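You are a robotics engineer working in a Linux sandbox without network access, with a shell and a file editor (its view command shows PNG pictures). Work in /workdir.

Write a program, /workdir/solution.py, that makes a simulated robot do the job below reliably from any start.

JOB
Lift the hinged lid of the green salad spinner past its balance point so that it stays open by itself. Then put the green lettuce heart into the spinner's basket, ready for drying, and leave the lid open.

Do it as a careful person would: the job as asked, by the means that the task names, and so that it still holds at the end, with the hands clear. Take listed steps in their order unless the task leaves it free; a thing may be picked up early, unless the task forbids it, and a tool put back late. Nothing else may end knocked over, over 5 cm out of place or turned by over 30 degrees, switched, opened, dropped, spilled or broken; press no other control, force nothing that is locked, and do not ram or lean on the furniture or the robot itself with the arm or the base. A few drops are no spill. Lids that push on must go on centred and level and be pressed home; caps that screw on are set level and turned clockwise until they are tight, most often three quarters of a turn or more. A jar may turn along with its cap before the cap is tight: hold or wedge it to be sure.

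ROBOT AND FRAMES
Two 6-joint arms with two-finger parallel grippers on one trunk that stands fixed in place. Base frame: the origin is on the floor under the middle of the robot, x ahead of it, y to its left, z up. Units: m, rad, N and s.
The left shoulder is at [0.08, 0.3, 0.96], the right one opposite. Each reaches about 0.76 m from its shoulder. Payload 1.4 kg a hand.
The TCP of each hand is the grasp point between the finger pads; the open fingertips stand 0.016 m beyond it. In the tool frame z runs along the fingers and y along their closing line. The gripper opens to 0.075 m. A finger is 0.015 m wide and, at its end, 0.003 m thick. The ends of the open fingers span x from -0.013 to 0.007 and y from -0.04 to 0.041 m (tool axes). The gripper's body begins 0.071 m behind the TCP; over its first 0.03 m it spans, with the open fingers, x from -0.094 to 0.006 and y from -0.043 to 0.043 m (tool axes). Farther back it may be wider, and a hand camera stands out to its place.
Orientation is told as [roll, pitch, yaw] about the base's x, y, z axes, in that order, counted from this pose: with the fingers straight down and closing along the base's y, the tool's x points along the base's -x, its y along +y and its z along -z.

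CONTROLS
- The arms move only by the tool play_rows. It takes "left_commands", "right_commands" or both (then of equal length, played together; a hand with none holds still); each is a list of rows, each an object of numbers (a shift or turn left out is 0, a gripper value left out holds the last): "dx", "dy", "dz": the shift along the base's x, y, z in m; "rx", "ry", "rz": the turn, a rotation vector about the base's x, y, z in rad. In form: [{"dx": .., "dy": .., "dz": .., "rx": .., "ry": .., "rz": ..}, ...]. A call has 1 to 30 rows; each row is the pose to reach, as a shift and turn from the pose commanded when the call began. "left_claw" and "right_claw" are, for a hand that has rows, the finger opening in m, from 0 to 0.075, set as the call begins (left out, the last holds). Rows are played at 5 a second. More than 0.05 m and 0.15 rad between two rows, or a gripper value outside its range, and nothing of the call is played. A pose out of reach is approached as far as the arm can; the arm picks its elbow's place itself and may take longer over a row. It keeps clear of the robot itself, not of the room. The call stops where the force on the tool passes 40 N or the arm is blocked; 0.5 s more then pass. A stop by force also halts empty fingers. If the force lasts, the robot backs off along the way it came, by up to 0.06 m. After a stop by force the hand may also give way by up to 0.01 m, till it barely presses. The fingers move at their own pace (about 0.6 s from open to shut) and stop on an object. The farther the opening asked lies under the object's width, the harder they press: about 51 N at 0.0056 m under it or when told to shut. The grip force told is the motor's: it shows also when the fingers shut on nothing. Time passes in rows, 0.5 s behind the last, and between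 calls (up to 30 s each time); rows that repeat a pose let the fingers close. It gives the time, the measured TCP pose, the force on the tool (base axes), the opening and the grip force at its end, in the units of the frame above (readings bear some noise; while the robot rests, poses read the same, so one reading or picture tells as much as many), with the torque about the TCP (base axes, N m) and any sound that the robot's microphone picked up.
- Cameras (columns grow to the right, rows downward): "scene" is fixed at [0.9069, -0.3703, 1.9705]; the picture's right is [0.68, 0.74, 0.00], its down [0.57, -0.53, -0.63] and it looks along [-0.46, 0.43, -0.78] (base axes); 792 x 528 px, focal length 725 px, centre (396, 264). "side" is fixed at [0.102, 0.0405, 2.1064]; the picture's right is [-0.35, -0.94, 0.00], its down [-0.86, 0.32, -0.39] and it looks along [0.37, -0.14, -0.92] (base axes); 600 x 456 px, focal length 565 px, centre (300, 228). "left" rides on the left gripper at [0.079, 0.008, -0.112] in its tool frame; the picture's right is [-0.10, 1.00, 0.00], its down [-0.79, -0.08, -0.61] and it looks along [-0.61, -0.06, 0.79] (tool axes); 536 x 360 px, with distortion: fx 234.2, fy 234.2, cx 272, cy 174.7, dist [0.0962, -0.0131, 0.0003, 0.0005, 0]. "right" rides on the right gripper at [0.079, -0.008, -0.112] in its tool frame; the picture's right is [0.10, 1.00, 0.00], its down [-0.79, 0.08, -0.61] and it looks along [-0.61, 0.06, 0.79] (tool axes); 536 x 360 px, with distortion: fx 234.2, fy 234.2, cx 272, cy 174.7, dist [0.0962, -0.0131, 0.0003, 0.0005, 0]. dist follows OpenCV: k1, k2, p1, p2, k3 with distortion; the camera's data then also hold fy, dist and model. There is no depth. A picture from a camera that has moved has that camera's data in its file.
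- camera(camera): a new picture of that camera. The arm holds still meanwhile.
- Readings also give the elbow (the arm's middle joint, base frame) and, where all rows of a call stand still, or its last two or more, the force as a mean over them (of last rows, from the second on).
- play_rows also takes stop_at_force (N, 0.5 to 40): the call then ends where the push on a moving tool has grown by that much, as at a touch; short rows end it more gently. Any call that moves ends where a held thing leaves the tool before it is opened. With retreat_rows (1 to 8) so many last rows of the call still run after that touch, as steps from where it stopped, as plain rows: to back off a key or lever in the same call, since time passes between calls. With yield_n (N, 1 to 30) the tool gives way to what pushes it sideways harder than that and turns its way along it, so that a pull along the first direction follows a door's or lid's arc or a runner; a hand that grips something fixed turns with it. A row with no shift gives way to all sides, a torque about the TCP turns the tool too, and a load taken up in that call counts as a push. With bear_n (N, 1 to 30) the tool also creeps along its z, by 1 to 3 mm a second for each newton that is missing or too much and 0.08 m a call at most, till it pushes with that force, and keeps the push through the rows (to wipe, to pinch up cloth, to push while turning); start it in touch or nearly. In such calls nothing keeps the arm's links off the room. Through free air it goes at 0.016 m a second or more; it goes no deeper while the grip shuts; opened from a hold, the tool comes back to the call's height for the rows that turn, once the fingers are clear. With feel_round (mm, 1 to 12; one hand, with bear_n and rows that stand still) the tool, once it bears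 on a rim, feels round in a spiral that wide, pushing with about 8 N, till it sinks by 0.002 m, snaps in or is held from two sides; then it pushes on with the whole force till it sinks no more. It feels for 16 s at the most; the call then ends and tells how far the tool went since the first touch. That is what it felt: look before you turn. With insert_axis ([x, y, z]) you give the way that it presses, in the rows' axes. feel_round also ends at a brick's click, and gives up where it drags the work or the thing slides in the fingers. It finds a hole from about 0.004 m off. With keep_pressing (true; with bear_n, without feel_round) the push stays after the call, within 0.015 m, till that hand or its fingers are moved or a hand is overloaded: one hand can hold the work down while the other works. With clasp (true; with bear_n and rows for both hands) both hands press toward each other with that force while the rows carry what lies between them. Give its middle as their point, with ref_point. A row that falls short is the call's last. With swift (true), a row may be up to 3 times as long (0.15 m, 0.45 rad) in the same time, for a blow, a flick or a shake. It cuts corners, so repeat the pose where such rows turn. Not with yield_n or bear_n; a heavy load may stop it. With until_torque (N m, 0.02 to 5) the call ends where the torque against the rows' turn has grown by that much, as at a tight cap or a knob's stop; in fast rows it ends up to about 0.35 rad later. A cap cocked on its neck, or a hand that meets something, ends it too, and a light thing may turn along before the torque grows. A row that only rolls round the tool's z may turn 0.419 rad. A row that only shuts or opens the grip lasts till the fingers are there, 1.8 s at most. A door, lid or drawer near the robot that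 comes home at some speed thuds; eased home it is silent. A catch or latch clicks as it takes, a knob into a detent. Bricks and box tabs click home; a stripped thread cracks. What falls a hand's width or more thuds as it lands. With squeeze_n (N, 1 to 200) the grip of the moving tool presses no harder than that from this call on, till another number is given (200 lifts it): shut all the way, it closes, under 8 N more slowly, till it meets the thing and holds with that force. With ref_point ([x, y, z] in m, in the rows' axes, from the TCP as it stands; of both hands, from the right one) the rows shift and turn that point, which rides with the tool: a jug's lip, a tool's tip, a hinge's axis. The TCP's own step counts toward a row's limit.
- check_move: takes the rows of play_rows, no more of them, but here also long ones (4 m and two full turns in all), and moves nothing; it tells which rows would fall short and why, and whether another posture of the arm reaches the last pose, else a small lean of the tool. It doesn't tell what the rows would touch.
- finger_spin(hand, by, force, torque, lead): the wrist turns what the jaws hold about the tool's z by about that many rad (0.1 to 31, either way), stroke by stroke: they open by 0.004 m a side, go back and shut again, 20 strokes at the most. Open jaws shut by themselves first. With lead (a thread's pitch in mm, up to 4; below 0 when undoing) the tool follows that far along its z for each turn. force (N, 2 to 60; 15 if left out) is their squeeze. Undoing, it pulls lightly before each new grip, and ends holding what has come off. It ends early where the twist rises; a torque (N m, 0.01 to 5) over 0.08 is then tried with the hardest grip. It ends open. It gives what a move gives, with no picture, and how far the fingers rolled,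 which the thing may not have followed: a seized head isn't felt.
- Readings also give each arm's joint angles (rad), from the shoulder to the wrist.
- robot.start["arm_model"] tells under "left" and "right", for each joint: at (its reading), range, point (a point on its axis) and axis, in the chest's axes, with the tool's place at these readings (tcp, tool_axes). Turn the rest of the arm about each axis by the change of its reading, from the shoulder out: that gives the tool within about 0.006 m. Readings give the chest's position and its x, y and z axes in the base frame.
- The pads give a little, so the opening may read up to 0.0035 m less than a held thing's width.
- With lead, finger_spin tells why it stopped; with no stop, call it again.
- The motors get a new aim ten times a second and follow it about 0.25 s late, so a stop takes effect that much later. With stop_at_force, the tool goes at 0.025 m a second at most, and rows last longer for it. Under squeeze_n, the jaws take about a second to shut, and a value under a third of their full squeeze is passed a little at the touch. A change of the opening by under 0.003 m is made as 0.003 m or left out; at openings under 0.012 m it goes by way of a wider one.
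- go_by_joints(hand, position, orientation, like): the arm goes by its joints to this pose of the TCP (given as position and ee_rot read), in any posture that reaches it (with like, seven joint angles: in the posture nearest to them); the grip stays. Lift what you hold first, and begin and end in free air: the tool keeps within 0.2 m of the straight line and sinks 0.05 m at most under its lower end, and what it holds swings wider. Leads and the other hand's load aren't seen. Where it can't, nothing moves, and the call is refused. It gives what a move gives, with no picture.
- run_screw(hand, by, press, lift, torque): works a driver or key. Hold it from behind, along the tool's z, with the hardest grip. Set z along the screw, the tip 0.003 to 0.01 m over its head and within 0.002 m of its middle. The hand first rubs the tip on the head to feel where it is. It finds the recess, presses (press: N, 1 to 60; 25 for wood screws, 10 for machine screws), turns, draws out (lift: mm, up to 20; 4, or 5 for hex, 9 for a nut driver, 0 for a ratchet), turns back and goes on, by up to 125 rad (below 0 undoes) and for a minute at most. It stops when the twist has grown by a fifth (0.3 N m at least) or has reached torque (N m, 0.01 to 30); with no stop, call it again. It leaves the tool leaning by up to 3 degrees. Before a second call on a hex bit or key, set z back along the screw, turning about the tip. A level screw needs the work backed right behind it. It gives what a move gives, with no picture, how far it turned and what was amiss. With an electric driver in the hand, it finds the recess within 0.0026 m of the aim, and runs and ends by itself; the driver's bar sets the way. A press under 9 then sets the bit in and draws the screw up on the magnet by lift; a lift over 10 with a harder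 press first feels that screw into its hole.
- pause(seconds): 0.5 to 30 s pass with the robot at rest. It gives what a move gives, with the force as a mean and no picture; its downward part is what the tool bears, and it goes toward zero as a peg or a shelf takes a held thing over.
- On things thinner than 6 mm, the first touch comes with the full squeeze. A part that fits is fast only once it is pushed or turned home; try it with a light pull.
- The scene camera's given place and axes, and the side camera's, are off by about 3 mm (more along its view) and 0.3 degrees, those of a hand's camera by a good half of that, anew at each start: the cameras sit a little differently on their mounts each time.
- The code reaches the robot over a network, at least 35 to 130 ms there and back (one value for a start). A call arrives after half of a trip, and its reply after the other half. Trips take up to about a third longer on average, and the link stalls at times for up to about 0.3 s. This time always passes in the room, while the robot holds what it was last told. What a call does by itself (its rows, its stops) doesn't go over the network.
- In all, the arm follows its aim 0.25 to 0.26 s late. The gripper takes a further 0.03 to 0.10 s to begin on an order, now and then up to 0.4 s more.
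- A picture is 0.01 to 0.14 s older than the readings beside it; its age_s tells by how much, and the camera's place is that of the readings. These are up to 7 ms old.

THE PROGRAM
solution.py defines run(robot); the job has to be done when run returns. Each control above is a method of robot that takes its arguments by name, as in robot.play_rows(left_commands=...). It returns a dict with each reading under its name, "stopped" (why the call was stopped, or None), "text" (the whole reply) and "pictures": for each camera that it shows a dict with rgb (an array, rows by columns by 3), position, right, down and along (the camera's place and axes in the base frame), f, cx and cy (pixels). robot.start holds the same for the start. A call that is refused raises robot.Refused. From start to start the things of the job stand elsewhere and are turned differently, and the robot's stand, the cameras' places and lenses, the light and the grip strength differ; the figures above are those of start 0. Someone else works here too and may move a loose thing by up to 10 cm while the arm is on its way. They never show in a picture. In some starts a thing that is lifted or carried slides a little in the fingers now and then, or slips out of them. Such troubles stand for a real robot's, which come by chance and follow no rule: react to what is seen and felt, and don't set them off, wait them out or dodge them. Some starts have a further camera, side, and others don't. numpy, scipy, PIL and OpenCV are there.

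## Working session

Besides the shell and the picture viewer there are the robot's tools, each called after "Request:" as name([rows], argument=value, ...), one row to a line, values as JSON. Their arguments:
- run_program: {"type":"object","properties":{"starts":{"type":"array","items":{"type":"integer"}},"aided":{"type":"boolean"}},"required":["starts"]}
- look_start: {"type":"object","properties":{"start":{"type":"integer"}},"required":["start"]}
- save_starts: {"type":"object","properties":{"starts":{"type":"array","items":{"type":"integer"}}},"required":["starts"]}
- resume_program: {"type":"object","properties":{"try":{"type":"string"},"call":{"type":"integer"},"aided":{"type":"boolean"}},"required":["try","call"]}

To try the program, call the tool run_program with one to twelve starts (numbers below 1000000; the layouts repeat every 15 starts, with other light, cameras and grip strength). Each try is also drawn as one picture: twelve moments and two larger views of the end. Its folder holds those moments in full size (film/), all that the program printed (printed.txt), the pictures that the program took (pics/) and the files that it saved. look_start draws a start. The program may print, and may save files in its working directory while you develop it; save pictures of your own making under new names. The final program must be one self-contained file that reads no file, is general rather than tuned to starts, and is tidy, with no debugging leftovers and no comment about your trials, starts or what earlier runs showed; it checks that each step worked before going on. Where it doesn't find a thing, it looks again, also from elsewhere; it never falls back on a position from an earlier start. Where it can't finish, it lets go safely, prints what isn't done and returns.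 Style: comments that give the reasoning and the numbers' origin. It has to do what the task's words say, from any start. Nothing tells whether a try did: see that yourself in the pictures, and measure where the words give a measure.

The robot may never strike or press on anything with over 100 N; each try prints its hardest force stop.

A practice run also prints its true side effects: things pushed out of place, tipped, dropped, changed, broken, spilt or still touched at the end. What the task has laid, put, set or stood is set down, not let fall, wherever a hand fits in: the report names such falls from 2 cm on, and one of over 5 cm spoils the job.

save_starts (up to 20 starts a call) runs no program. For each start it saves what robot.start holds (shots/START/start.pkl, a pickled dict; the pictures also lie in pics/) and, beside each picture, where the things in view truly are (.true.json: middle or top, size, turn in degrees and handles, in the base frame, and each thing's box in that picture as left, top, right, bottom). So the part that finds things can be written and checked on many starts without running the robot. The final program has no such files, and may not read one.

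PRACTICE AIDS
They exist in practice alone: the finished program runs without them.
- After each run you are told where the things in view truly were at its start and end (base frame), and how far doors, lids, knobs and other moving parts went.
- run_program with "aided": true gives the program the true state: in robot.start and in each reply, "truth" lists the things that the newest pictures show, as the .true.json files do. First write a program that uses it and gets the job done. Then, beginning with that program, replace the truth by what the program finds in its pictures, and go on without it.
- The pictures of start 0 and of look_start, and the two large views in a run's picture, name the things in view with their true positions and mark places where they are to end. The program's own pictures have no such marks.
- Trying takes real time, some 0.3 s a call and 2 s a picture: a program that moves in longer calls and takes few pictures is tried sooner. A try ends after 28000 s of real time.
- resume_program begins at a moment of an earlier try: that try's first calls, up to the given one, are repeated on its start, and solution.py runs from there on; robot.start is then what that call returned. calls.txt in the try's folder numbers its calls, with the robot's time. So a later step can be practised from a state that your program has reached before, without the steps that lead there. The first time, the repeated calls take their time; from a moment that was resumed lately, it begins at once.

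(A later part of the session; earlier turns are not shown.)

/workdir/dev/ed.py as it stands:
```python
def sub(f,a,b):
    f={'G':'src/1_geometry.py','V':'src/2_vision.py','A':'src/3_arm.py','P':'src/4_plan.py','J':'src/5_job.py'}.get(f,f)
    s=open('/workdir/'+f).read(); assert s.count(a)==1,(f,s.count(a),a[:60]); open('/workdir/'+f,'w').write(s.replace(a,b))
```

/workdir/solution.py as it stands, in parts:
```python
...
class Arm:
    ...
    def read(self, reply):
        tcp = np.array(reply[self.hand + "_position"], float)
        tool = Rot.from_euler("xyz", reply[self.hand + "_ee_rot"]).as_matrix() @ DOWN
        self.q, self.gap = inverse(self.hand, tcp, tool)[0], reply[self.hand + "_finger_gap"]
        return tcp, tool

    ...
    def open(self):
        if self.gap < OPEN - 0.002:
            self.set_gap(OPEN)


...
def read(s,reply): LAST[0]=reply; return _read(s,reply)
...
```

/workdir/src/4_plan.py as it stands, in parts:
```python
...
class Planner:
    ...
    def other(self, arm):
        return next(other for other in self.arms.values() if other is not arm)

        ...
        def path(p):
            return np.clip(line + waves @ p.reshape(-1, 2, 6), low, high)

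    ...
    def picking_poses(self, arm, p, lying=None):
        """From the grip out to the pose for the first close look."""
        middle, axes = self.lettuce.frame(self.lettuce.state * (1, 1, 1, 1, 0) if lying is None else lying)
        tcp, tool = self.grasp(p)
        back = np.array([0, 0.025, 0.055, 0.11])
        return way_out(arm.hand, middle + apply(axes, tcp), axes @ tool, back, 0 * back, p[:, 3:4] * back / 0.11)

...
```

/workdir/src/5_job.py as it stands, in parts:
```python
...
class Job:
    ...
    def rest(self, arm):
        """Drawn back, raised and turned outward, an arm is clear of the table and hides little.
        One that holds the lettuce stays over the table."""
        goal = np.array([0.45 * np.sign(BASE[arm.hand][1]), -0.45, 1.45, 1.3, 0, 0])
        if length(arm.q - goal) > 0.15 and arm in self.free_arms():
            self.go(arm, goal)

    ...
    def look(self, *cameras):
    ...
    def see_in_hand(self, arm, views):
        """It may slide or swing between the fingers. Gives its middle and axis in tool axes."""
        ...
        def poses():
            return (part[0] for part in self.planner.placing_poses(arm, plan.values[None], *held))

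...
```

```bash
cd /workdir; for n in 126 73 64; do echo == $n; sed -n '/SHIFT lay_in/,$p' runs/019_start$n/log.txt | cut -c1-230 | head -60; done
```

```text
== 126
  SHIFT lay_in_basket 0 [0.047 0.015 0.282]
lay_in_basket []
  fit 49 lettuce [('right', 30)] sup [0.86] sur 0 [496.7  57.2 931.7  15.4   0. ] d [-0.7  0.2  0.1  0.3 -0. ]  hand [ 0.  0. -0.] off [-0.2  0.1  0.4  3.2  0.3  1. ]
   plan_placing right cost 2.1 [ 0.584 -0.149  1.159  0.031 -0.02   0.004  0.015  0.404] 0.7s
      held [-13.  -1.   7.] [-0.86 -0.    0.51] margin 0.10 room 12 let 6 sink 13
    play r 22 t 196.4 at [ 0.619 -0.138  1.144] err [0.7 1.3 4.4] 3.8deg gap 0.063 F [8.0, 3.0, 4.8]  
  fit 50 lettuce [('right', 31)] sup [0.23] sur 0 [496.6  57.8 932.8  14.7  -1.4] d [-0.1  0.6  1.1 -0.8 -1.4]  hand [0. 0. 0.] off [-0.2  0.1  0.4  3.2  0.3  1. ]
  fit 51 lettuce [('right', 31)] sup [0.21] sur 0 [488.3  54.1 946.7  16.1 -72.5] d [ 1.  -0.5  1.4  0.7 -2.5]  hand [-0. -0. -0.] off [-0.2  0.1  0.4  3.2  0.3  1. ]
  fit 52 lettuce [('right', 31)] sup [0.39] sur 2 [497.3  55.6 937.2   7.6 -42.1] d [ 3.2 -0.9 -2.9 -7.8 -7.1]  hand [0. 0. 0.] off [-0.2  0.1  0.4  3.2  0.3  1. ]
  fit 53 lettuce [('right', 31)] sup [0.35] sur 0 [497.   57.3 933.5  13.4  -1.9] d [ 0.2  0.1  1.8 -2.  -1.9]  hand [ 0.  0. -0.] off [-0.2  0.1  0.4  3.2  0.3  1. ]
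  fit 54 lettuce [('right', 31)] sup [0.45] sur 7 [487.4  53.2 916.4  12.2  57.3] d [-6.9 -3.3 -6.9 -3.2 22.3]  hand [ 0.  0. -0.] off [-0.2  0.1  0.4  3.2  0.3  1. ]
  fit 55 lettuce [('right', 31)] sup [0.54] sur 1 [492.1  53.7 920.7  14.6  69.6] d [ 4.4 -1.   2.8 -0.9 -0.4]  hand [0. 0. 0.] off [-0.2  0.1  0.4  3.2  0.3  1. ]
  fit 56 salad s [('right', 31)] sup [0.04] sur 1 [ 601.8 -106.2   26.4   98.8] d [-0.1  0.1 -0.   0. ]  hand [ 1.8  0.2 -0.4] off [-0.2  0.2  0.5  3.2  0.2  2.1]
  fit 57 salad s [('right', 31), ('scene', 32)] sup [0.03 0.04] sur 0 [ 601.9 -106.4   26.4   98.8] d [ 0.1 -0.1 -0.  -0. ]  hand [ 1.6  0.5 -0.5] off [-0.1  0.2  0.6  3.3  0.2  1.5]
  !! lay_in_basket the salad spinner isn't where it was
    play r 5 t 198.7 at [ 0.619 -0.139  1.146] err [-0.5 -0.5  1.9] 0.2deg gap 0.063 F [-3.9, -2.0, -4.9]  
clear_hands []
find_spinner []
  fit 58 salad s [('scene', 33)] sup [0.83] sur 0 [ 554.9 -121.2   10.3   98.7] d [-0.1 -1.2 -1.1 -1.3] 
    play l 15 t 203.0 at [0.449 0.07  1.203] err [-2.1  1.  -1.4] 1.1deg gap 0.0745 F [-5.0, 6.3, -9.5]  
  fit 59 salad s [('scene', 33), ('left', 34)] sup [0.14 0.17] sur 3 [ 766.  -362.7   24.4   91.7] d [-14.   12.3  -2.    1.7]  hand [ 1.8  1.2 -2.4] off [-0.1 -0.  -0.   3.1  0.9  1.1]
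  fit 60 salad s [('scene', 33), ('left', 34)] sup [0.83 0.88] sur 0 [ 555.5 -121.    10.3   98.6] d [ 0.5 -1.  -1.1 -1.4]  hand [-1.5 -0.3 -0.6] off [-0.3 -0.1 -0.2  2.9  0.9  1.2]
  fit 61 salad s [('scene', 33), ('left', 34)] sup [0.   0.06] sur 1 [ 795.4 -419.4   40.3   91.4] d [ 0.4  0.6 -1.1  1.4]  hand [ 4.3  3.5 -7.3] off [-0.2 -0.   0.   4.5  0.8  0.9]
lay_in_basket []
  fit 62 lettuce [('right', 35)] sup [0.51] sur 0 [492.2  53.1 920.4  14.1  69.7] d [ 0.1 -0.6 -0.3 -0.5  0.1]  hand [-0.  0.  0.] off [-0.2  0.1  0.4  3.2  0.3  1. ]
   plan_placing right cost 5.9 [ 0.614 -0.255 -1.405  0.014  0.022  0.001  0.015  0.24 ] 0.8s
      held [-2. -2. 14.] [0.17 0.13 0.98] margin 0.17 room 14 let 8 sink 29
    play r 30 t 212.4 at [ 0.557 -0.102  1.184] err [ 0.6 -0.3 11.9] 2.6deg gap 0.0631 F [0.6, 0.3, -1.0]  
    play r 4 t 213.9 at [ 0.552 -0.097  1.15 ] err [  0.6  -1.5 -12.7] 3.1deg gap 0.0631 F [8.1, 4.2, 6.8]  
  fit 63 lettuce [('right', 36)] sup [0.23] sur 1 [493.1  55.  920.2  15.9  71.5] d [ 0.8  2.  -0.2  1.8  1.8]  hand [ 0. -0. -0.] off [-0.2  0.1  0.4  3.2  0.3  1. ]
  fit 64 lettuce [('right', 36)] sup [0.88] sur 1 [495.2  57.7 933.3  15.2   2.9] d [-1.3  3.6 -3.   1.1  3.2]  hand [ 0. -0. -0.] off [-0.2  0.1  0.4  3.2  0.3  1. ]
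  fit 65 lettuce [('right', 36)] sup [0.32] sur 0 [496.   54.2 925.7  12.7  35. ] d [-0.8 -0.1 -2.  -1.4  0.3]  hand [-0.  0.  0.] off [-0.2  0.1  0.4  3.2  0.3  1. ]
  fit 66 lettuce [('right', 36)] sup [0.28] sur 1 [496.4  56.4 917.4  17.1  74. ] d [ 4.2  3.3 -3.   3.   4.3]  hand [-0.  0.  0.] off [-0.2  0.1  0.4  3.2  0.3  1. ]
  fit 67 lettuce [('right', 36)] sup [0.2] sur 2 [482.9  55.8 913.4  10.3 110.4] d [-1.5  4.7 -3.8 -3.8  5.7]  hand [ 0. -0. -0.] off [-0.2  0.1  0.4  3.2  0.3  1. ]
  fit 68 lettuce [('right', 36)] sup [0.19] sur 2 [475.5  56.  919.5  10.8 137.8] d [-0.7  6.9  0.4 -3.3 -1.9]  hand [ 0. -0. -0.] off [-0.2  0.1  0.4  3.2  0.3  1. ]
  fit 69 salad s [('right', 36)] sup [0.72] sur 1 [ 555.3 -121.    10.3   98.7] d [-0.1 -0.  -0.   0. ]  hand [-1.3  1.5  4.8] off [-0.2  0.1  0.4  1.7  0.7 -0.4]
   plan_placing right cost 3.3 [ 0.547 -0.162 -1.642  0.019  0.026  0.004  0.015  0.21 ] 0.3s
      held [-12.   0.   5.] [-0.84  0.    0.55] margin 0.11 room 10 let 5 sink 15
    play r 14 t 218.0 at [ 0.556 -0.083  1.054] err [-4.8  1.2  3.9] 1.1deg gap 0.0631 F [4.1, 1.7, 1.1]  
    play r 1 t 218.8 at [ 0.56  -0.085  1.05 ] err [-1.1 -1.5  0.1] 0.4deg gap 0.0631 F [-11.1, -4.8, -7.4]  
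  fit 70 lettuce [('right', 37)] sup [0.92] sur 0 [495.7  57.2 932.5  14.4   4.1] d [ 0.6 -0.5 -0.8 -0.7  1.2]  hand [ 0.  0. -0.] off [-0.2  0.1  0.4  1.7  0.7 -0.4]
  fit 71 salad s [('right', 37)] sup [0.61] sur 7 [ 555.1 -120.5   10.2   98.7] d [-0.3  0.5 -0.1  0. ]  hand [ 0.6 -1.2 -4.8] off [-0.3  0.2  0.4  1.   0.1  0.8]
   plan_placing right cost 2.0 [ 0.546 -0.068 -1.562  0.022  0.028  0.001  0.015  0.251] 0.3s
      held [-12.  -0.   6.] [-0.82 -0.01  0.57] margin 0.10 room 13 let 7 sink 15
    play r 6 t 221.3 at [ 0.569 -0.081  1.006] err [-1.3 -0.2  1.3] 0.4deg gap 0.063 F [-6.1, -2.6, -3.8]  
let_go_of_lettuce ['right']
    play r 4 t 222.9 at [ 0.569 -0.081  1.006] err [0.4 0.3 0.5] 0.1deg gap 0.0691 F [-6.0, -2.8, -3.2]  
    play r 4 t 224.6 at [ 0.571 -0.08   1.011] err [1.9 1.1 5.2] 0.6deg gap 0.075 F [-5.9, -2.5, -3.0]  
    play r 18 t 228.8 at [ 0.566 -0.082  1.148] err [3.5 0.6 5.7] 1.8deg gap 0.075 F [-7.0, -2.6, -6.3]  
look_into_basket []
    play l 15 t 232.4 at [0.273 0.393 1.182] err [ 3.1 -0.5  0.6] 1.1deg gap 0.0745 F [2.9, -2.1, 3.9]  
    play r 26 t 239.1 at [ 0.469 -0.148  1.159] err [ 5.3  0.3 -4.8] 1.1deg gap 0.075 F [4.4, 1.5, 4.6]  
  fit 72 salad s [('right', 38)] sup [0.62] sur 1 [ 555.3 -121.2    9.9   98.9] d [ 0.2 -0.6 -0.3  0.1]  hand [-1.4 -0.1 -2.1] off [-0.3  0.2  0.4  1.4  0.1  1. ]
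  share right 0.97
put_back []
clear_hands []
    play r 19 t 243.9 at [ 0.266 -0.401  1.177] err [-5.3 -0.3  1.5] 0.9deg gap 0.075 F [0.8, 2.0, 0.9]  
== 73
  SHIFT lay_in_basket 0 [-0.048 -0.053 -0.141]
lay_in_basket []
  fit 42 lettuce [('left', 24)] sup [0.74] sur 0 [626.  271.2 930.7  19.2  -0. ] d [ 0.8 -1.   0.5  1.6 -0.1]  hand [-0. -0.  0.] off [ 0.   0.2  0.4 -1.6  0.1 -1.1]
   plan_placing left cost 1.0 [ 0.588  0.028 -1.179  0.032  0.009  0.001  0.015  0.605] 0.8s
      held [-14.  -1.  13.] [-0.79  0.03  0.62] margin 0.10 room 14 let 8 sink 11
    play l 26 t 113.4 at [0.533 0.056 1.166] err [ 8.6 73.8 24. ] 17.7deg gap 0.0316 F [-1.6, 1.8, -2.0] stopped in row 23 (left hand): the held thing left the tool; the commanded pose is now the measured one ['heard: thud']
  !! lay_in_basket the left arm was stopped: stopped in row 23 (left hand): the held thing left the tool; the commanded pose is now the measured one
    play l 5 t 115.1 at [0.533 0.057 1.166] err [0.3 1.  0.3] 0.2deg gap 0.0056 F [2.5, -3.1, 2.7]  
clear_hands []
    play l 15 t 118.7 at [0.263 0.405 1.199] err [2.3 1.  3.5] 1.1deg gap 0.0 F [2.2, -1.4, 1.8]  
find_spinner []
  fit 43 salad s [('scene', 25)] sup [0.77] sur 3 [547.1   5.6  -2.7  98.1] d [-7.9 -9.4  8.  -1.9] 
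  fit 44 salad s [('scene', 25)] sup [0.08] sur 3 [613.2 -26.2  -0.6  76.2] d [ -1.8 -11.2  -4.9   6.2] 
  fit 45 salad s [('scene', 25)] sup [0.4] sur 1 [545.  -31.9   0.9 102. ] d [ 5.  -1.9 -3.4  2. ] 
    play l 13 t 122.3 at [0.446 0.042 1.205] err [-5.2  0.2 -4.4] 0.9deg gap 0.0 F [-5.1, 2.1, -3.7]  
  fit 46 salad s [('scene', 25), ('left', 26)] sup [0.1  0.39] sur 4 [598.5   4.1  -8.6  80.6] d [-1.5  4.1  2.1 10.6]  hand [-1.8 -2.4  1.2] off [-0.1  0.2  0.5 -2.  -0.2 -1.9]
  fit 47 salad s [('scene', 25), ('left', 26)] sup [0.77 0.76] sur 4 [547.2   6.   -2.9  98. ] d [-7.8 -9.   7.8 -2. ]  hand [-1.  -1.2  2.6] off [ 0.   0.2  0.4 -2.2 -0.3  1.1]
  fit 48 salad s [('scene', 25), ('left', 26)] sup [0.14 0.52] sur 2 [668.5   9.6 -22.4  67.3] d [-6.5  9.6  3.3 -2.7]  hand [ 3.6 -1.9 -6.1] off [-0.1  0.3  0.7 -0.4 -0.2 -1.8]
  fit 49 salad s [('scene', 25), ('left', 26)] sup [0.17 0.35] sur 5 [578.7  50.1 -18.1  96.8] d [-6.3 -9.9  7.6 -3.2]  hand [8.8 1.  1.8] off [ 0.5  0.2  0.6 -2.1  1.4 -0.5]
  fit 50 salad s [('scene', 25), ('left', 26)] sup [0.12 0.25] sur 2 [628.5 -21.4   0.4  76.8] d [-1.5  8.6 -3.9  6.8]  hand [ 0.4 -1.8  2.9] off [ 0.1  0.2  0.4 -2.5  0.5 -1.4]
  fit 51 salad s [('scene', 25), ('left', 26)] sup [0.83 0.69] sur 10 [546.3   3.2  -2.6  98.3] d [ 6.3 33.2 -6.9 -1.7]  hand [ 0.4 -1.7  0.1] off [ 0.   0.2  0.4 -1.9  0.6 -0.8]
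look_into_basket []
    play l 6 t 125.3 at [0.487 0.062 1.175] err [ 3.1 -2.3  0.7] 0.6deg gap 0.0 F [-5.0, 1.1, -5.8]  
  fit 52 salad s [('left', 27)] sup [0.76] sur 1 [546.7   6.8  -2.2  97.5] d [-0.5  0.8  0.7 -0.5]  hand [-0.1 -0.8 -1.7] off [-0.   0.2  0.4 -2.2 -0.   0.9]
  share left 1.19
put_back []
clear_hands []
    play l 13 t 128.7 at [0.261 0.405 1.198] err [0.1 0.7 2.7] 0.6deg gap 0.0 F [0.2, -2.3, 1.0]  
== 64
  SHIFT lay_in_basket 0 [ 0.042 -0.049  0.234]
lay_in_basket []
  fit 49 lettuce [('left', 25)] sup [0.81] sur 0 [699.2 223.5 929.5 316.6   1.1] d [ 0.6 -0.5 -1.1  1.6  1.1]  hand [-0. -0.  0.] off [-0.5 -0.2 -0.2  1.5  1.7  1.3]
   plan_placing left cost 6.1 [ 0.831  0.001 -1.372  0.04   0.008  0.001  0.015  0.676] 0.7s
      held [-12.  -0.  14.] [-0.74  0.02  0.67] margin 0.09 room 6 let 4 sink 10
    play l 20 t 120.8 at [ 0.623 -0.014  1.147] err [1.9 2.  8.4] 2.7deg gap 0.063 F [4.8, -3.2, 2.9]  
  fit 50 lettuce [('left', 26)] sup [0.77] sur 0 [699.3 222.2 928.5 318.1   0.5] d [ 0.1 -1.3 -1.   1.4 -0.7]  hand [ 0.  0. -0.] off [-0.5 -0.2 -0.2  1.5  1.7  1.3]
  fit 51 salad s [('left', 26)] sup [0.1] sur 2 [593.6 -47.   12.2  95.9] d [ 0.   0.2  0.  -0. ]  hand [ 0.7 -1.6  3. ] off [-0.5 -0.2 -0.4  1.2  1.8  1.3]
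  fit 52 salad s [('left', 26), ('scene', 27)] sup [0.1  0.13] sur 3 [593.1 -46.4  11.9  96.2] d [-0.4  0.9 -0.3  0.3]  hand [ 0.4 -1.2  2.8] off [-0.5 -0.2 -0.4  1.2  1.7  1.3]
  !! lay_in_basket the salad spinner isn't where it was
    play l 5 t 122.8 at [ 0.622 -0.016  1.146] err [-0.2 -1.  -0.6] 0.3deg gap 0.063 F [1.0, -1.3, 1.3]  
clear_hands []
find_spinner []
  fit 53 salad s [('scene', 28)] sup [0.37] sur 1 [528.1  21.7  -6.6 101. ] d [ 3.1 -8.3 -3.9  1. ] 
    play r 15 t 126.8 at [ 0.426 -0.083  1.208] err [-2.   0.8 -2.1] 0.5deg gap 0.0749 F [4.3, 2.4, 7.2]  
  fit 54 salad s [('scene', 28), ('right', 29)] sup [0.44 0.82] sur 12 [557.1  -2.6   0.   95. ] d [-12.9  27.4 -12.2  -5. ]  hand [ 3.8 -4.   0.7] off [-0.2 -0.2 -0.  -0.2 -0.4 -0.6]
  fit 55 salad s [('scene', 28), ('right', 29)] sup [0.41 0.53] sur 3 [533.5  14.3  -4.5  99.8] d [  8.5 -15.7  -1.8  -0.2]  hand [-0.7  1.4  0.3] off [-0.1  0.   0.2 -1.   0.8 -2.8]
  fit 56 salad s [('scene', 28), ('right', 29)] sup [0.16 0.3 ] sur 2 [850.3  85.2  31.5  97.7] d [-4.7 -4.8  4.2 -2.3]  hand [  3.5 -11.8  -8.9] off [-0.2  0.   0.3  1.7  0.3 -2.6]
    play r 10 t 131.1 at [ 0.576 -0.043  1.33 ] err [-3.2  0.5  2.2] 0.5deg gap 0.0749 F [-8.3, -1.8, -6.1]  
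  fit 57 salad s [('scene', 28), ('right', 29), ('right', 30)] sup [0.11 0.19 0.  ] sur 2 [858.5 176.4  13.1  91.8] d [ 3.5 11.4  0.9  1.8]  hand [ 1.1 -8.4 -8. ] off [-0.   0.   0.3  1.5  0.7 -1.7] hand [  6.7  -4.1 -10.7] off [-
  fit 58 salad s [('scene', 28), ('right', 29), ('right', 30)] sup [0.07 0.23 0.02] sur 2 [828.8 225.   -3.  102. ] d [-11.2  -0.   -0.2   2. ]  hand [  8.4 -10.4  -6.7] off [-0.4  0.   0.3  1.2 -0.8 -2.1] hand [ 15.4  -6.6 -10.2]
  fit 59 salad s [('scene', 28), ('right', 29), ('right', 30)] sup [0.09 0.27 0.  ] sur 3 [846.  104.8  28.4  89. ] d [ -9.  -15.2   1.2  -1. ]  hand [ 1.5 -8.7 -7.8] off [-0.1  0.   0.3  1.4  0.6 -2.1] hand [  7.2  -4.8 -10.5] of
    play r 27 t 138.9 at [0.383 0.11  1.334] err [ 5.7 -0.6 -0.3] 0.8deg gap 0.0749 F [0.9, 0.1, -2.3]  
  fit 60 salad s [('scene', 28), ('right', 29), ('right', 30), ('right', 31)] sup [0.13 0.74 0.26 0.81] sur 12 [652.2 -16.   22.5  76.3] d [-22.8 -16.   10.2   6.3]  hand [-9.   1.7 -5. ] off [ 0.5  0.  -0.1 -0.2  0.8 -2.3] hand [
  fit 61 salad s [('scene', 28), ('right', 29), ('right', 30), ('right', 31)] sup [0.62 0.73 0.78 0.62] sur 16 [552.    0.6  -1.5  96. ] d [-18.   30.6 -13.7  -4. ]  hand [-1.3 -1.6  0.9] off [ 0.2 -0.3 -0.1 -0.2 -0.3 -3. ] hand [
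  fit 62 salad s [('scene', 28), ('right', 29), ('right', 30), ('right', 31)] sup [0.22 0.62 0.18 0.67] sur 10 [627.5  -4.6   6.7  76.7] d [-17.5 -19.6   9.5   6.7]  hand [-6.8 -0.2 -3.2] off [ 0.3 -0.1 -0.2 -0.2  0.2 -2.4] hand [
  fit 63 salad s [('scene', 28), ('right', 29), ('right', 30), ('right', 31)] sup [0.62 0.69 0.79 0.61] sur 2 [550.5   1.9  -1.7  96.2] d [10.5  1.9  1.1 -3.8]  hand [-2.3 -0.1  0.8] off [ 0.3 -0.2 -0.1 -0.2 -0.5 -3. ] hand [-0.5 
  fit 64 salad s [('scene', 28), ('right', 29), ('right', 30), ('right', 31)] sup [0.07 0.76 0.2  0.86] sur 5 [670.8 -22.7  29.4  75.7] d [-19.2  -7.7   2.2   5.7]  hand [-7.  -0.8 -4.9] off [ 0.4 -0.   0.   0.1  0.9 -2.4] hand [-
  fit 65 salad s [('scene', 28), ('right', 29), ('right', 30), ('right', 31)] sup [0.09 0.69 0.13 0.56] sur 3 [638.2 -38.4  24.9  84.9] d [ 8.2  6.6 -2.3 -5.1]  hand [-2.1 -6.9 -0.7] off [-0.3 -0.3 -0.2  0.4  1.1 -1.3] hand [-1.7 
lay_in_basket []
  fit 66 lettuce [('left', 32)] sup [0.83] sur 0 [699.9 222.8 928.2 317.8  -0.7] d [ 0.6  0.7 -0.3 -0.3 -1.1]  hand [-0. -0.  0.] off [-0.5 -0.2 -0.2  1.5  1.7  1.3]
   plan_placing left cost 1.1 [ 0.619  0.008 -1.163  0.033  0.013  0.001  0.016  0.698] 0.7s
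      held [-12.  -1.  16.] [-0.76  0.05  0.65] margin 0.10 room 13 let 7 sink 10
    play l 10 t 144.8 at [0.593 0.014 1.138] err [ 20.4 -19.   -5. ] 7.6deg gap 0.063 F [2.1, -1.3, -2.2]  ['left hand out of reach, approached as far as the arm can: row 9 (row 9: the arm would meet the other arm; short by 0.01 m
  fit 67 lettuce [('left', 33)] sup [0.84] sur 0 [700.3 223.3 928.1 317.3  -1.8] d [ 0.4  0.4 -0.1 -0.5 -1.1]  hand [ 0.  0. -0.] off [-0.5 -0.2 -0.2  1.5  1.7  1.3]
  fit 68 salad s [('left', 33)] sup [0.72] sur 1 [552.6   0.8  -1.5  96. ] d [ 0.5  0.1 -0.1 -0. ]  hand [-0.4 -1.7 -6.2] off [-0.7 -0.1 -0.1  1.9  2.3  0.7]
   plan_placing left cost 1.2 [ 0.626 -0.017 -1.252  0.036  0.01   0.001  0.015  0.674] 0.2s
      held [-12.  -0.  16.] [-0.77  0.04  0.64] margin 0.10 room 13 let 7 sink 10
    play l 13 t 146.4 at [0.588 0.017 1.131] err [  9.  -13.2  80.3] 24.5deg gap 0.063 F [4.5, -2.3, 0.1]  ['left hand out of reach, approached as far as the arm can: row 3 (row 3: the arm would meet the other arm; short by 0.006 
    play l 12 t 147.5 at [0.585 0.021 1.123] err [ 6.6 -9.1 71.5] 21.7deg gap 0.063 F [0.1, -1.1, -1.1]  ['left hand out of reach, approached as far as the arm can: row 3 (row 3: the arm would meet the other arm; short by 0.004 m 
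    play l 11 t 148.5 at [0.586 0.021 1.114] err [ 7.1 -8.9 62.8] 19.5deg gap 0.063 F [-7.2, 3.6, -5.6]  ['left hand out of reach, approached as far as the arm can: row 2 (row 2: the arm would meet the other arm; short by 0.007 m 
    play l 10 t 149.2 at [0.586 0.022 1.114] err [ 7.2 -8.7 62.9] 19.5deg gap 0.063 F [-4.8, 2.4, -4.3]  ['left hand out of reach, approached as far as the arm can: row 1 (row 1: the arm would meet the other arm; short by 0.006 m 
    play l 10 t 150.0 at [0.586 0.022 1.114] err [ 7.2 -8.7 63. ] 19.5deg gap 0.063 F [-4.9, 3.4, -4.5]  ['left hand out of reach, approached as far as the arm can: row 1 (row 1: the arm would meet the other arm; short by 0.006 m 
    play l 10 t 150.7 at [0.586 0.022 1.114] err [ 7.3 -8.7 63. ] 19.5deg gap 0.063 F [-4.9, 1.3, -5.1]  ['left hand out of reach, approached as far as the arm can: row 1 (row 1: the arm would meet the other arm; short by 0.006 m 
    play l 11 t 151.5 at [0.586 0.022 1.114] err [  9.2  -9.9 -29.3] 3.8deg gap 0.063 F [-4.4, 3.0, -4.3]  ['left hand out of reach, approached as far as the arm can: row 1 (row 1: the arm would meet the other arm; short by 0.006 
  !! lay_in_basket the left arm doesn't get along its way
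    play l 5 t 153.0 at [0.586 0.022 1.114] err [ 0.1 -0.   0.1] 0.0deg gap 0.063 F [-3.9, 3.0, -4.3]  
clear_hands []
    play r 18 t 157.8 at [ 0.263 -0.398  1.19 ] err [-1.1 -0.4  0.2] 1.2deg gap 0.0749 F [2.8, 1.9, 3.2]  
find_spinner []
  fit 69 salad s [('scene', 34)] sup [0.41] sur 1 [529.9  18.5  -6.5 100.4] d [ 4.9  3.5 -4.9  0.4] 
  fit 70 salad s [('scene', 34)] sup [0.36] sur 0 [525.1  38.6 -14.3  98.7] d [ 0.1 -6.4  2.2 -1.3] 
    play r 15 t 161.9 at [ 0.454 -0.093  1.207] err [-2.8 -5.  -2.8] 1.0deg gap 0.0749 F [-5.8, -5.1, -8.4]  
  fit 71 salad s [('scene', 34), ('right', 35)] sup [0.17 0.35] sur 6 [610.3  -9.7   4.4  81.9] d [-4.7 -9.7  5.9 11.9]  hand [ 1.   1.5 -1.6] off [ 0.2 -0.2 -0.  -0.2 -0.4 -3. ]
  fit 72 salad s [('scene', 34), ('right', 35)] sup [0.59 0.89] sur 3 [551.    1.9  -1.7  96.4] d [ 11.  -13.1  -0.1  -3.6]  hand [-0.6 -2.  -0.7] off [ 0.1 -0.3 -0.2  0.1 -0.3 -2.9]
  fit 73 salad s [('scene', 34), ('right', 35)] sup [0.07 0.33] sur 7 [577.8   1.5  -8.3  80.5] d [-7.2  1.5  8.2 10.5]  hand [-1.7  9.2  1.7] off [ 0.3 -0.1  0.  -1.5  0.2 -3.8]
  fit 74 salad s [('scene', 34), ('right', 35)] sup [0.37 0.37] sur 2 [525.6  32.7 -11.2 100.6] d [  0.6 -12.3   5.3   0.6]  hand [-2.6 -0.1 -1.2] off [ 0.2 -0.3 -0.2 -0.  -0.2 -3.6]
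  fit 75 salad s [('scene', 34), ('right', 35)] sup [0.18 0.47] sur 3 [638.9  -8.3  13.3  74.6] d [-6.1 -8.3 -0.1  4.6]  hand [-5.4  2.  -4.5] off [ 0.6 -0.1 -0.   0.6  0.9 -2.1]
  fit 76 salad s [('scene', 34), ('right', 35)] sup [0.38 0.68] sur 11 [559.1  -6.2   1.   95. ] d [-10.9  23.8 -12.5  -5. ]  hand [ 3.5  4.8 -0.1] off [ 0.  -0.   0.2 -0.9 -0.1 -3.7]
lay_in_basket []
```

View /workdir/runs/019_start126/film.png

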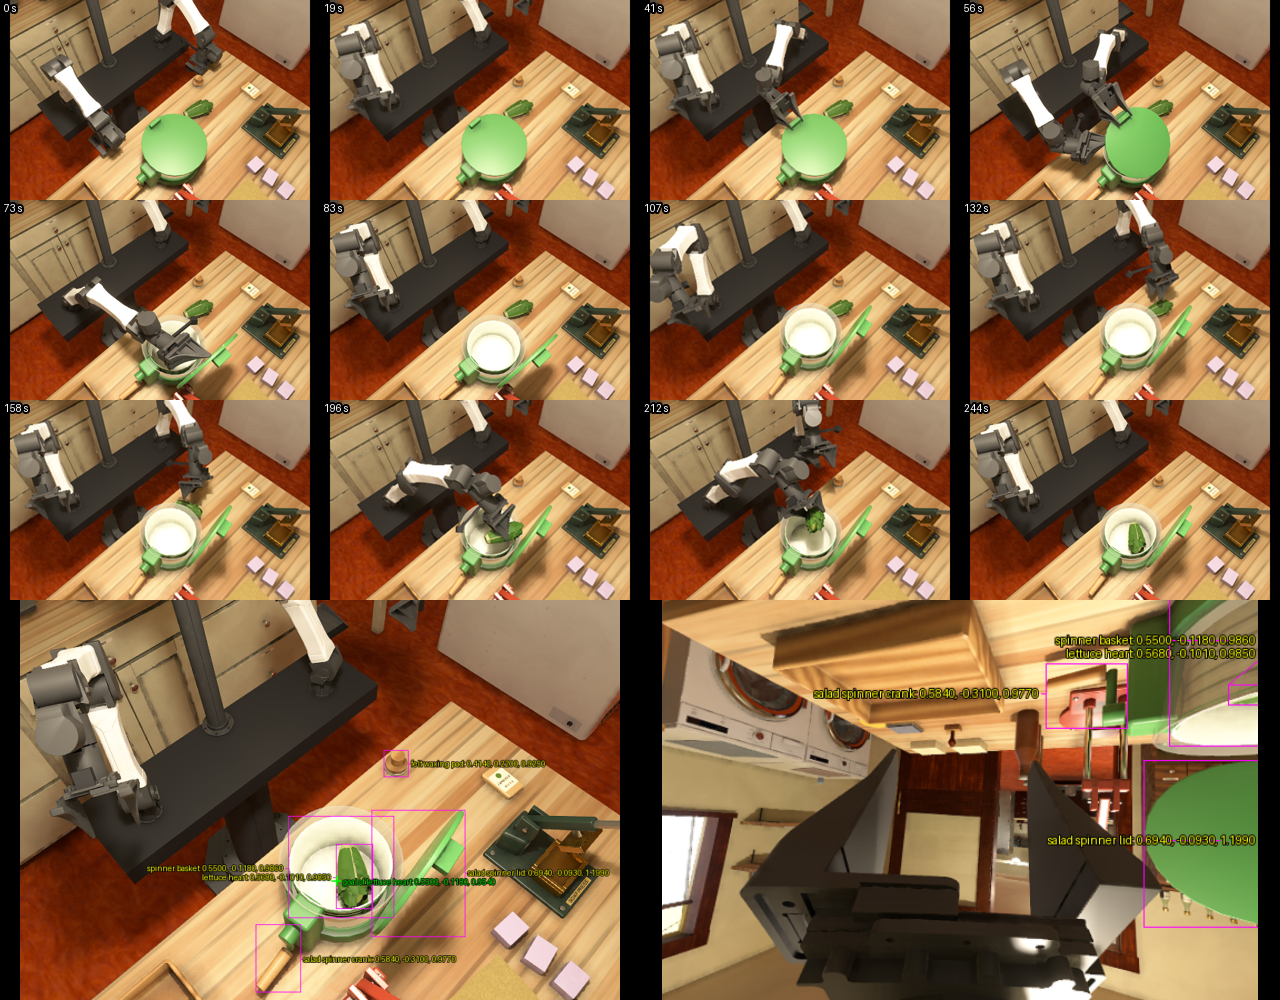

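```bash
cd /workdir; sed -n '/^locate_lettuce/,/^find_spinner/p' runs/019_start126/log.txt | cut -c1-200 | head -32; cat > /tmp/e6.py <<'E'
import sys,re; sys.path.insert(0,'dev')
from ed import sub
sub('J','''        arm = plan.arm
        tcps, tools = (poses[0] for poses in self.planner.picking_poses(arm, plan.values[None], there))
''','''        arm = plan.arm
        self.rest(self.planner.other(arm))
        tcps, tools = (poses[0] for poses in self.planner.picking_poses(arm, plan.values[None], there))
''')
sub('J','''        arm = self.arms[self.lettuce.holder]
        held = self.see_in_hand(arm, self.look(arm.hand))
''','''        arm = self.arms[self.lettuce.holder]
        self.rest(self.planner.other(arm))
        held = self.see_in_hand(arm, self.look(arm.hand))
''')
E
python3 /tmp/e6.py; echo; sed -n '1,/^push_lid_over/p' runs/019_start60/log.txt | cut -c1-190 | grep -v "fit .*sup \[0\.[0-3]" | sed -n 1,70p
```

```text
locate_lettuce []
  fit 23 lettuce [('scene', 13)] sup [0.67] sur 1 [528.4  89.8 931.   70.2  -0.4] d [ 8.4 -0.2  0.  -4.8 -0.4] 
  fit 24 lettuce [('scene', 13)] sup [0.68] sur 2 [532.8 100.3 931.  254.3  -0.1] d [12.8 10.3  0.  -0.7 -0.1] 
    play l 11 t 86.4 at [0.445 0.129 1.085] err [-2.7  1.5  0. ] 0.6deg gap 0.0748 F [-7.8, 3.0, -7.6]  
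  fit 25 lettuce [('scene', 13), ('left', 14)] sup [0.72 0.51] sur 2 [527.9  90.4 930.4  67.7  -1. ] d [-2.1  0.4 -0.6  7.7 -1. ]  hand [ 3.6 -1.4  2. ] off [-0.2  0.1  0.2  1.5  0.4  2.2]
  fit 26 lettuce [('scene', 13), ('left', 14)] sup [0.39 0.41] sur 2 [528.4 100.2 931.  242.9   0.6] d [-1.6 10.2 -0.   2.9  0.6]  hand [ 5.2 -0.5  0.7] off [-0.3  0.1  0.2  1.4  0.8  2.2]
   plan_picking right cost 2.1 [-0.013  0.698 -0.194  0.413  0.     0.549 -0.035  1.142  0.028 -0.016  0.002  0.05   0.454] 6.1s
  SHIFT pick 4 [ 0.023 -0.068  0.     0.108]
pick ['']
    play l 11 t 96.1 at [0.279 0.393 1.182] err [ 4.6 -1.8  1.5] 0.9deg gap 0.0748 F [2.3, -2.2, 2.7]  
    play r 16 t 100.8 at [ 0.541 -0.07   1.095] err [ 28.  -14.6  80. ] 15.0deg gap 0.0743 F [0.7, -5.9, 10.9]  
  fit 27 lettuce [('right', 15)] sup [0.] sur 0 [550.8  22.2 930.4  73.9  -1. ] d [0. 0. 0. 0. 0.]  hand [0. 0. 0.] off [-0.5  0.1  0.5  2.1  0.3  0.3]
  fit 28 lettuce [('right', 15), ('scene', 16)] sup [0. 0.] sur 0 [550.8  22.2 930.4  73.9  -1. ] d [0. 0. 0. 0. 0.]  hand [0. 0. 0.] off [-0.5  0.1  0.5  2.1  0.3  0.3]
    play r 4 t 102.6 at [ 0.494 -0.087  1.096] err [ -6.2  23.4 -15.5] 4.3deg gap 0.0744 F [7.9, 5.0, 8.1]  
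  !! pick the lettuce heart isn't where it was
clear_hands []
    play r 16 t 107.0 at [ 0.252 -0.405  1.116] err [-22.2  -8.9 -67.9] 13.8deg gap 0.075 F [1.1, 1.3, -3.8]  
find_spinner []
locate_lettuce []
  fit 34 lettuce [('scene', 19)] sup [0.65] sur 2 [531.1  94.8 930.8  66.    0.1] d [  1.1 -15.2  -0.2   6.    0.1] 
  fit 35 lettuce [('scene', 19)] sup [0.57] sur 2 [534.6 100.1 930.8 252.8   0.1] d [ 4.6 -9.9 -0.2 12.8  0.1] 
    play l 9 t 116.4 at [0.442 0.123 1.077] err [ 0.2 -2.1 -4.6] 1.5deg gap 0.0748 F [7.2, -3.8, 4.5]  
  fit 36 lettuce [('scene', 19), ('left', 20)] sup [0.77 0.49] sur 2 [529.1  93.1 929.9  67.6  -0.8] d [-10.9   3.1  -1.1  -7.4  -0.8]  hand [ 1.5 -0.8  0.8] off [-0.3 -0.  -0.3  2.3  0.8  1.5]
  fit 37 lettuce [('scene', 19), ('left', 20)] sup [0.59 0.33] sur 1 [535.8  99.4 931.7 257.   -0.4] d [-4.2  9.4  0.7  2.  -0.4]  hand [-0.5 -0.6 -0.8] off [-0.3  0.  -0.1  2.2  1.   1.6]
   plan_picking right cost 9.7 [-0.014  0.373 -0.572  0.107  0.     0.403 -0.198  0.686  0.015 -0.02   0.006  0.03   0.611] 5.7s
   plan_placing left cost 8.0 [ 0.878 -0.176 -1.527  0.04  -0.006  0.01   0.015  0.313] 0.7s
      held [-9. -0. 10.] [-0.77  0.    0.64] margin 0.09 room 5 let 5 sink 18
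   plan_placing right cost 1.2 [ 0.379 -0.003  0.751  0.002 -0.017  0.001  0.015  0.455] 0.7s
      held [-9. -0. 10.] [-0.77  0.    0.64] margin 0.11 room 15 let 9 sink 13
   plan_turning left cost 4.4 [-0.011  0.071 -0.156  0.524  0.     0.496  0.059  0.248 -0.012  0.687 -0.12   0.443  0.   ] 5.6s
pick ['']
    play l 13 t 131.7 at [0.504 0.079 1.04 ] err [-1.1 -2.7 -1.4] 0.6deg gap 0.0748 F [2.2, -2.5, 1.4]  

clear_hands []
    play l 8 t 2.9 at [0.264 0.397 1.184] err [-2.4 -3.  -3.8] 1.0deg gap 0.075 F [-0.2, -3.1, -6.1]  
    play r 8 t 5.1 at [ 0.264 -0.398  1.182] err [-1.7  1.3 -5.4] 1.1deg gap 0.075 F [-0.1, -2.1, -4.2]  
find_spinner []
  fit 1 salad s [('scene', 0)] sup [0.82] sur 1 [547.6  50.3  -0.1   0. ] d [ 7.6 -9.7 -0.1  0. ] 
  fit 2 salad s [('scene', 0)] sup [0.81] sur 3 [546.1  45.2   0.2   1. ] d [ 6.1  0.2  0.2 -9. ] 
  fit 4 salad s [('scene', 0)] sup [0.73] sur 4 [546.7  42.9 -17.6   1.2] d [ 6.7 12.9 -2.6 -8.8] 
  fit 6 salad s [('scene', 0)] sup [0.75] sur 4 [545.4  40.5  13.9   1.4] d [ 5.4 10.5 -1.1 -8.6] 
    play l 15 t 9.6 at [0.454 0.078 1.212] err [-0.7  4.2  2.9] 1.4deg gap 0.075 F [-6.2, 5.2, -8.7]  
  fit 8 salad s [('scene', 0), ('left', 1)] sup [0.82 0.82] sur 0 [552.8  46.9  -0.6   0. ] d [-2.2  1.9 -0.6  0. ]  hand [ 0.3  1.3 -4.4] off [-0.1  0.  -0.   1.   0.  -0.2]
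  fit 9 salad s [('scene', 0), ('left', 1)] sup [0.82 0.84] sur 4 [549.6  46.6  -0.5   0.7] d [ 9.6  1.6 -0.5 -9.3]  hand [-1.9 -0.1 -4.4] off [-0.3  0.1 -0.   1.  -0.3 -0.2]
  fit 10 salad s [('scene', 0), ('left', 1)] sup [0.73 0.74] sur 4 [550.2  47.2 -19.1   0.6] d [10.2  2.2 -4.1 -9.4]  hand [-1.2  0.5 -4.2] off [-0.2  0.   0.   1.2 -0.3 -0.3]
  fit 11 salad s [('scene', 0), ('left', 1)] sup [0.73 0.77] sur 4 [549.6  46.1  16.2   0.7] d [ 9.6  1.1  1.2 -9.3]  hand [-1.7  0.5 -3.9] off [-0.2  0.   0.   1.  -0.5 -0.1]
  fit 12 salad s [('scene', 0), ('left', 1)] sup [0.82 0.82] sur 1 [550.5  46.8  -0.5   0.1] d [ 0.9  0.2 -0.1  0.1]  hand [-0.1  0.4 -0.4] off [-0.3  0.  -0.1  1.1 -0.  -0.4]
  fit 13 salad s [('scene', 0), ('left', 1)] sup [0.83 0.84] sur 1 [550.7  47.   -0.3   0.1] d [ 1.   0.3 -2.3  0.1]  hand [-0.2  0.2 -0.4] off [-0.3  0.  -0.1  1.   0.1 -0.4]
put_back []
open_lid []
   plan_opening left cost 0.3 [1.359 1.309] 1.4s
   plan_opening right cost 0.6 [-0.054 -0.056  0.848  1.685 -0.044 -0.009  0.715  1.791  1.658] 1.4s
survey_lid ['right']
    play l 15 t 15.8 at [0.267 0.396 1.184] err [ 3.2 -1.1  0.8] 1.2deg gap 0.075 F [2.4, -1.5, 2.9]  
    play r 13 t 19.2 at [ 0.436 -0.028  1.191] err [ 0.9 -2.5  6.9] 1.2deg gap 0.075 F [-6.4, -5.2, -9.6]  
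  fit 14 salad s [('right', 2)] sup [0.78] sur 1 [551.1  47.    0.    0.1] d [ 0.4  0.   0.3 -0. ]  hand [ 1.8 -7.2 -6.3] off [ 0.1  0.1  0.1  1.7 -0.4  0.2]
survey_lid ['left']
    play r 13 t 22.6 at [ 0.269 -0.401  1.183] err [2.9 0.8 0.9] 1.1deg gap 0.075 F [2.8, 1.1, 4.7]  
    play l 11 t 25.5 at [0.427 0.103 1.186] err [-1.1  1.5 -1.5] 1.0deg gap 0.075 F [1.1, 0.9, 1.1]  
  fit 15 salad s [('left', 3)] sup [0.85] sur 1 [551.1  47.    0.    0.1] d [ 0.   0.1 -0.  -0. ]  hand [ 0.4 -0.9  1.6] off [-0.2  0.1 -0.   1.1  0.1  0.1]
  SHIFT take_handle 0 [-0.039 -0.085  0.156]
take_handle ['']
    play l 7 t 28.7 at [ 0.355 -0.064  1.109] err [ 0.9 -1.2  5.9] 0.5deg gap 0.075 F [-0.6, -5.6, 3.4]  
  !! take_handle the salad spinner isn't where it was
  !! open_lid the salad spinner isn't where it was
clear_hands []
    play l 17 t 33.7 at [0.267 0.396 1.184] err [ 1.5  0.3 -0.8] 0.9deg gap 0.075 F [1.3, -2.7, 3.8]  
find_spinner []
  fit 18 salad s [('scene', 6)] sup [0.77] sur 2 [550.1  48.1   7.    0. ] d [ 10.1 -11.9  -2.    0. ] 
  fit 19 salad s [('scene', 6)] sup [0.77] sur 3 [549.5  46.    7.6   0.8] d [ 9.5  1.  -1.4 -9.2] 
  fit 21 salad s [('scene', 6)] sup [0.76] sur 5 [549.4  44.7  -7.1   1.1] d [ 9.4 14.7 -1.  -8.9] 
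  fit 23 salad s [('scene', 6)] sup [0.71] sur 3 [549.7  46.   23.6   0.7] d [ 9.7  1.  -0.4 -9.3] 
    play l 15 t 38.7 at [0.45  0.072 1.2  ] err [-1.7  2.1 -4.5] 1.0deg gap 0.075 F [-4.1, 3.1, -5.9]  
  fit 25 salad s [('scene', 6), ('left', 7)] sup [0.77 0.75] sur 0 [551.4  46.9   7.1   0. ] d [-3.6  1.9 -1.9  0. ]  hand [ 0.9  1.3 -0.2] off [-0.2  0.  -0.1  1.3  0.4  0. ]
  fit 26 salad s [('scene', 6), ('left', 7)] sup [0.77 0.74] sur 3 [549.6  46.2   6.6   0.7] d [ 9.6  1.2 -2.3 -9.3]  hand [-0.1  0.  -0.1] off [-0.2  0.1 -0.   1.2  0.   0.2]
  fit 27 salad s [('scene', 6), ('left', 7)] sup [0.81 0.82] sur 6 [549.6  45.3  -0.7   0.8] d [ 9.6 15.3  5.4 -9.2]  hand [ 0.1 -0.9 -0.1] off [-0.3  0.1  0.   1.2 -0.2 -0.2]
  fit 28 salad s [('scene', 6), ('left', 7)] sup [0.71 0.77] sur 3 [549.7  46.   24.9   0.7] d [ 9.7  1.   0.9 -9.3]  hand [-0.2 -0.1 -0. ] off [-0.3  0.1 -0.   1.1 -0.1 -0. ]
  fit 29 salad s [('scene', 6), ('left', 7)] sup [0.82 0.82] sur 1 [550.4  45.9  -0.5   0.1] d [0.8 0.6 0.2 0.1]  hand [-0.2  0.8 -0.5] off [-0.3  0.1 -0.1  1.2  0.1 -0.4]
  fit 30 salad s [('scene', 6), ('left', 7)] sup [0.83 0.81] sur 1 [550.5  46.   -0.2   0.1] d [ 0.9  0.7 -2.2  0.1]  hand [-0.3  0.6 -0.6] off [-0.3  0.1 -0.1  1.2  0.2 -0.3]
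put_back []
open_lid []
   plan_opening left cost 0.3 [1.359 1.309] 1.3s
   plan_opening right cost 0.6 [-0.056 -0.055  0.502  1.774 -0.047 -0.014  0.354  1.92  -1.099] 1.3s
survey_lid ['right']
    play l 15 t 44.7 at [0.268 0.392 1.188] err [ 3.8 -3.5  3.9] 1.1deg gap 0.075 F [3.9, -1.7, 5.0]  
    play r 13 t 48.1 at [ 0.435 -0.03   1.184] err [-0.6 -3.4 -1.1] 1.1deg gap 0.075 F [-6.3, -4.3, -8.7]  
  fit 31 salad s [('right', 8)] sup [0.75] sur 0 [550.8  46.1   0.3   0.1] d [ 0.3  0.1  0.5 -0. ]  hand [-0.5  0.1  0.5] off [ 0.1  0.   0.1  1.8 -0.7 -0.1]
survey_lid ['left']
    play r 13 t 51.5 at [ 0.266 -0.398  1.183] err [1.4 2.9 0.5] 0.6deg gap 0.075 F [1.5, 1.9, 3.4]  
    play l 11 t 54.6 at [0.423 0.105 1.186] err [-5.  3. -1.] 0.9deg gap 0.075 F [2.6, -1.4, 3.2]  
  fit 32 salad s [('left', 9)] sup [0.83] sur 0 [550.8  46.1   0.2   0.1] d [ 0.   0.  -0.1 -0. ]  hand [-0.2 -0.9  1. ] off [-0.2  0.1 -0.1  1.2  0.3  0.2]
take_handle ['']
    play l 6 t 57.4 at [0.396 0.043 1.101] err [ 5.3 -2.5 -1.9] 0.9deg gap 0.075 F [4.0, -3.8, 2.8]  
  fit 33 salad s [('left', 10)] sup [0.91] sur 1 [550.9  46.   -0.    0.1] d [ 0.1 -0.1 -0.2  0. ]  hand [ 0.5 -0.3 -2.2] off [-0.1  0.  -0.   1.3 -0.1 -0. ]
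    play l 4 t 59.0 at [0.415 0.047 1.096] err [-5.6  1.  -0.8] 0.9deg gap 0.075 F [-2.9, 2.8, -1.9]  
    play l 1 t 59.8 at [0.42  0.046 1.096] err [-0.4 -0.2 -0.4] 0.6deg gap 0.075 F [-3.7, 2.4, -2.3]  
  fit 34 salad s [('left', 11)] sup [0.87] sur 2 [550.9  46.1   0.1   0.1] d [-0.   0.1  0.1 -0. ]  hand [-1.1 -1.   0.2] off [-0.2  0.   0.1  1.2  0.   0.2]
    play l 4 t 61.4 at [0.45  0.047 1.091] err [-0.4  0.9  0.5] 0.2deg gap 0.075 F [-3.5, 1.6, -0.8]  
    play l 10 t 64.9 at [0.451 0.045 1.093] err [ 1.4 -1.6  2.1] 0.2deg gap 0.0496 F [-3.3, 2.4, -0.6]  
raise_lid ['']
    play l 16 t 68.7 at [0.49  0.044 1.198] err [-4.  -1.6 -8.4] 1.6deg gap 0.0498 F [-9.4, 7.0, -9.0]  
reach_under_lid ['']
    play r 4 t 70.6 at [ 0.265 -0.398  1.181] err [-1.5  0.4 -2.2] 0.5deg gap 0.0 F [0.6, -1.0, 2.6]  
```

```bash
cd /workdir && cat dev/build.sh && dev/build.sh && wc -l solution.py && grep -n -i -E "dbg|debug|shifttest|truth|open\(|pickle|\.save|imwrite" solution.py; python -c "import ast;ast.parse(open('solution.py').read());print('ok')"
```

```text
#!/bin/bash
# dev/build.sh [dbg] [extra python lines]
cd /workdir; cat src/[1-5]_*.py > solution.py
if [ "$1" = dbg ]; then cat dev/dbg.py >> solution.py; echo "NOSIDE=False" >> solution.py; echo "$2" >> solution.py; fi
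python3 -m py_compile solution.py && wc -l solution.py
1528 solution.py
1528 solution.py
767:    def open(self):
1143:    def lid_open(self):
1269:        arm.open()
1302:        arm.open()
1328:        arm.open()
1383:        arm.open()
1395:            arm.open()
1427:        arm.open()
ok
```

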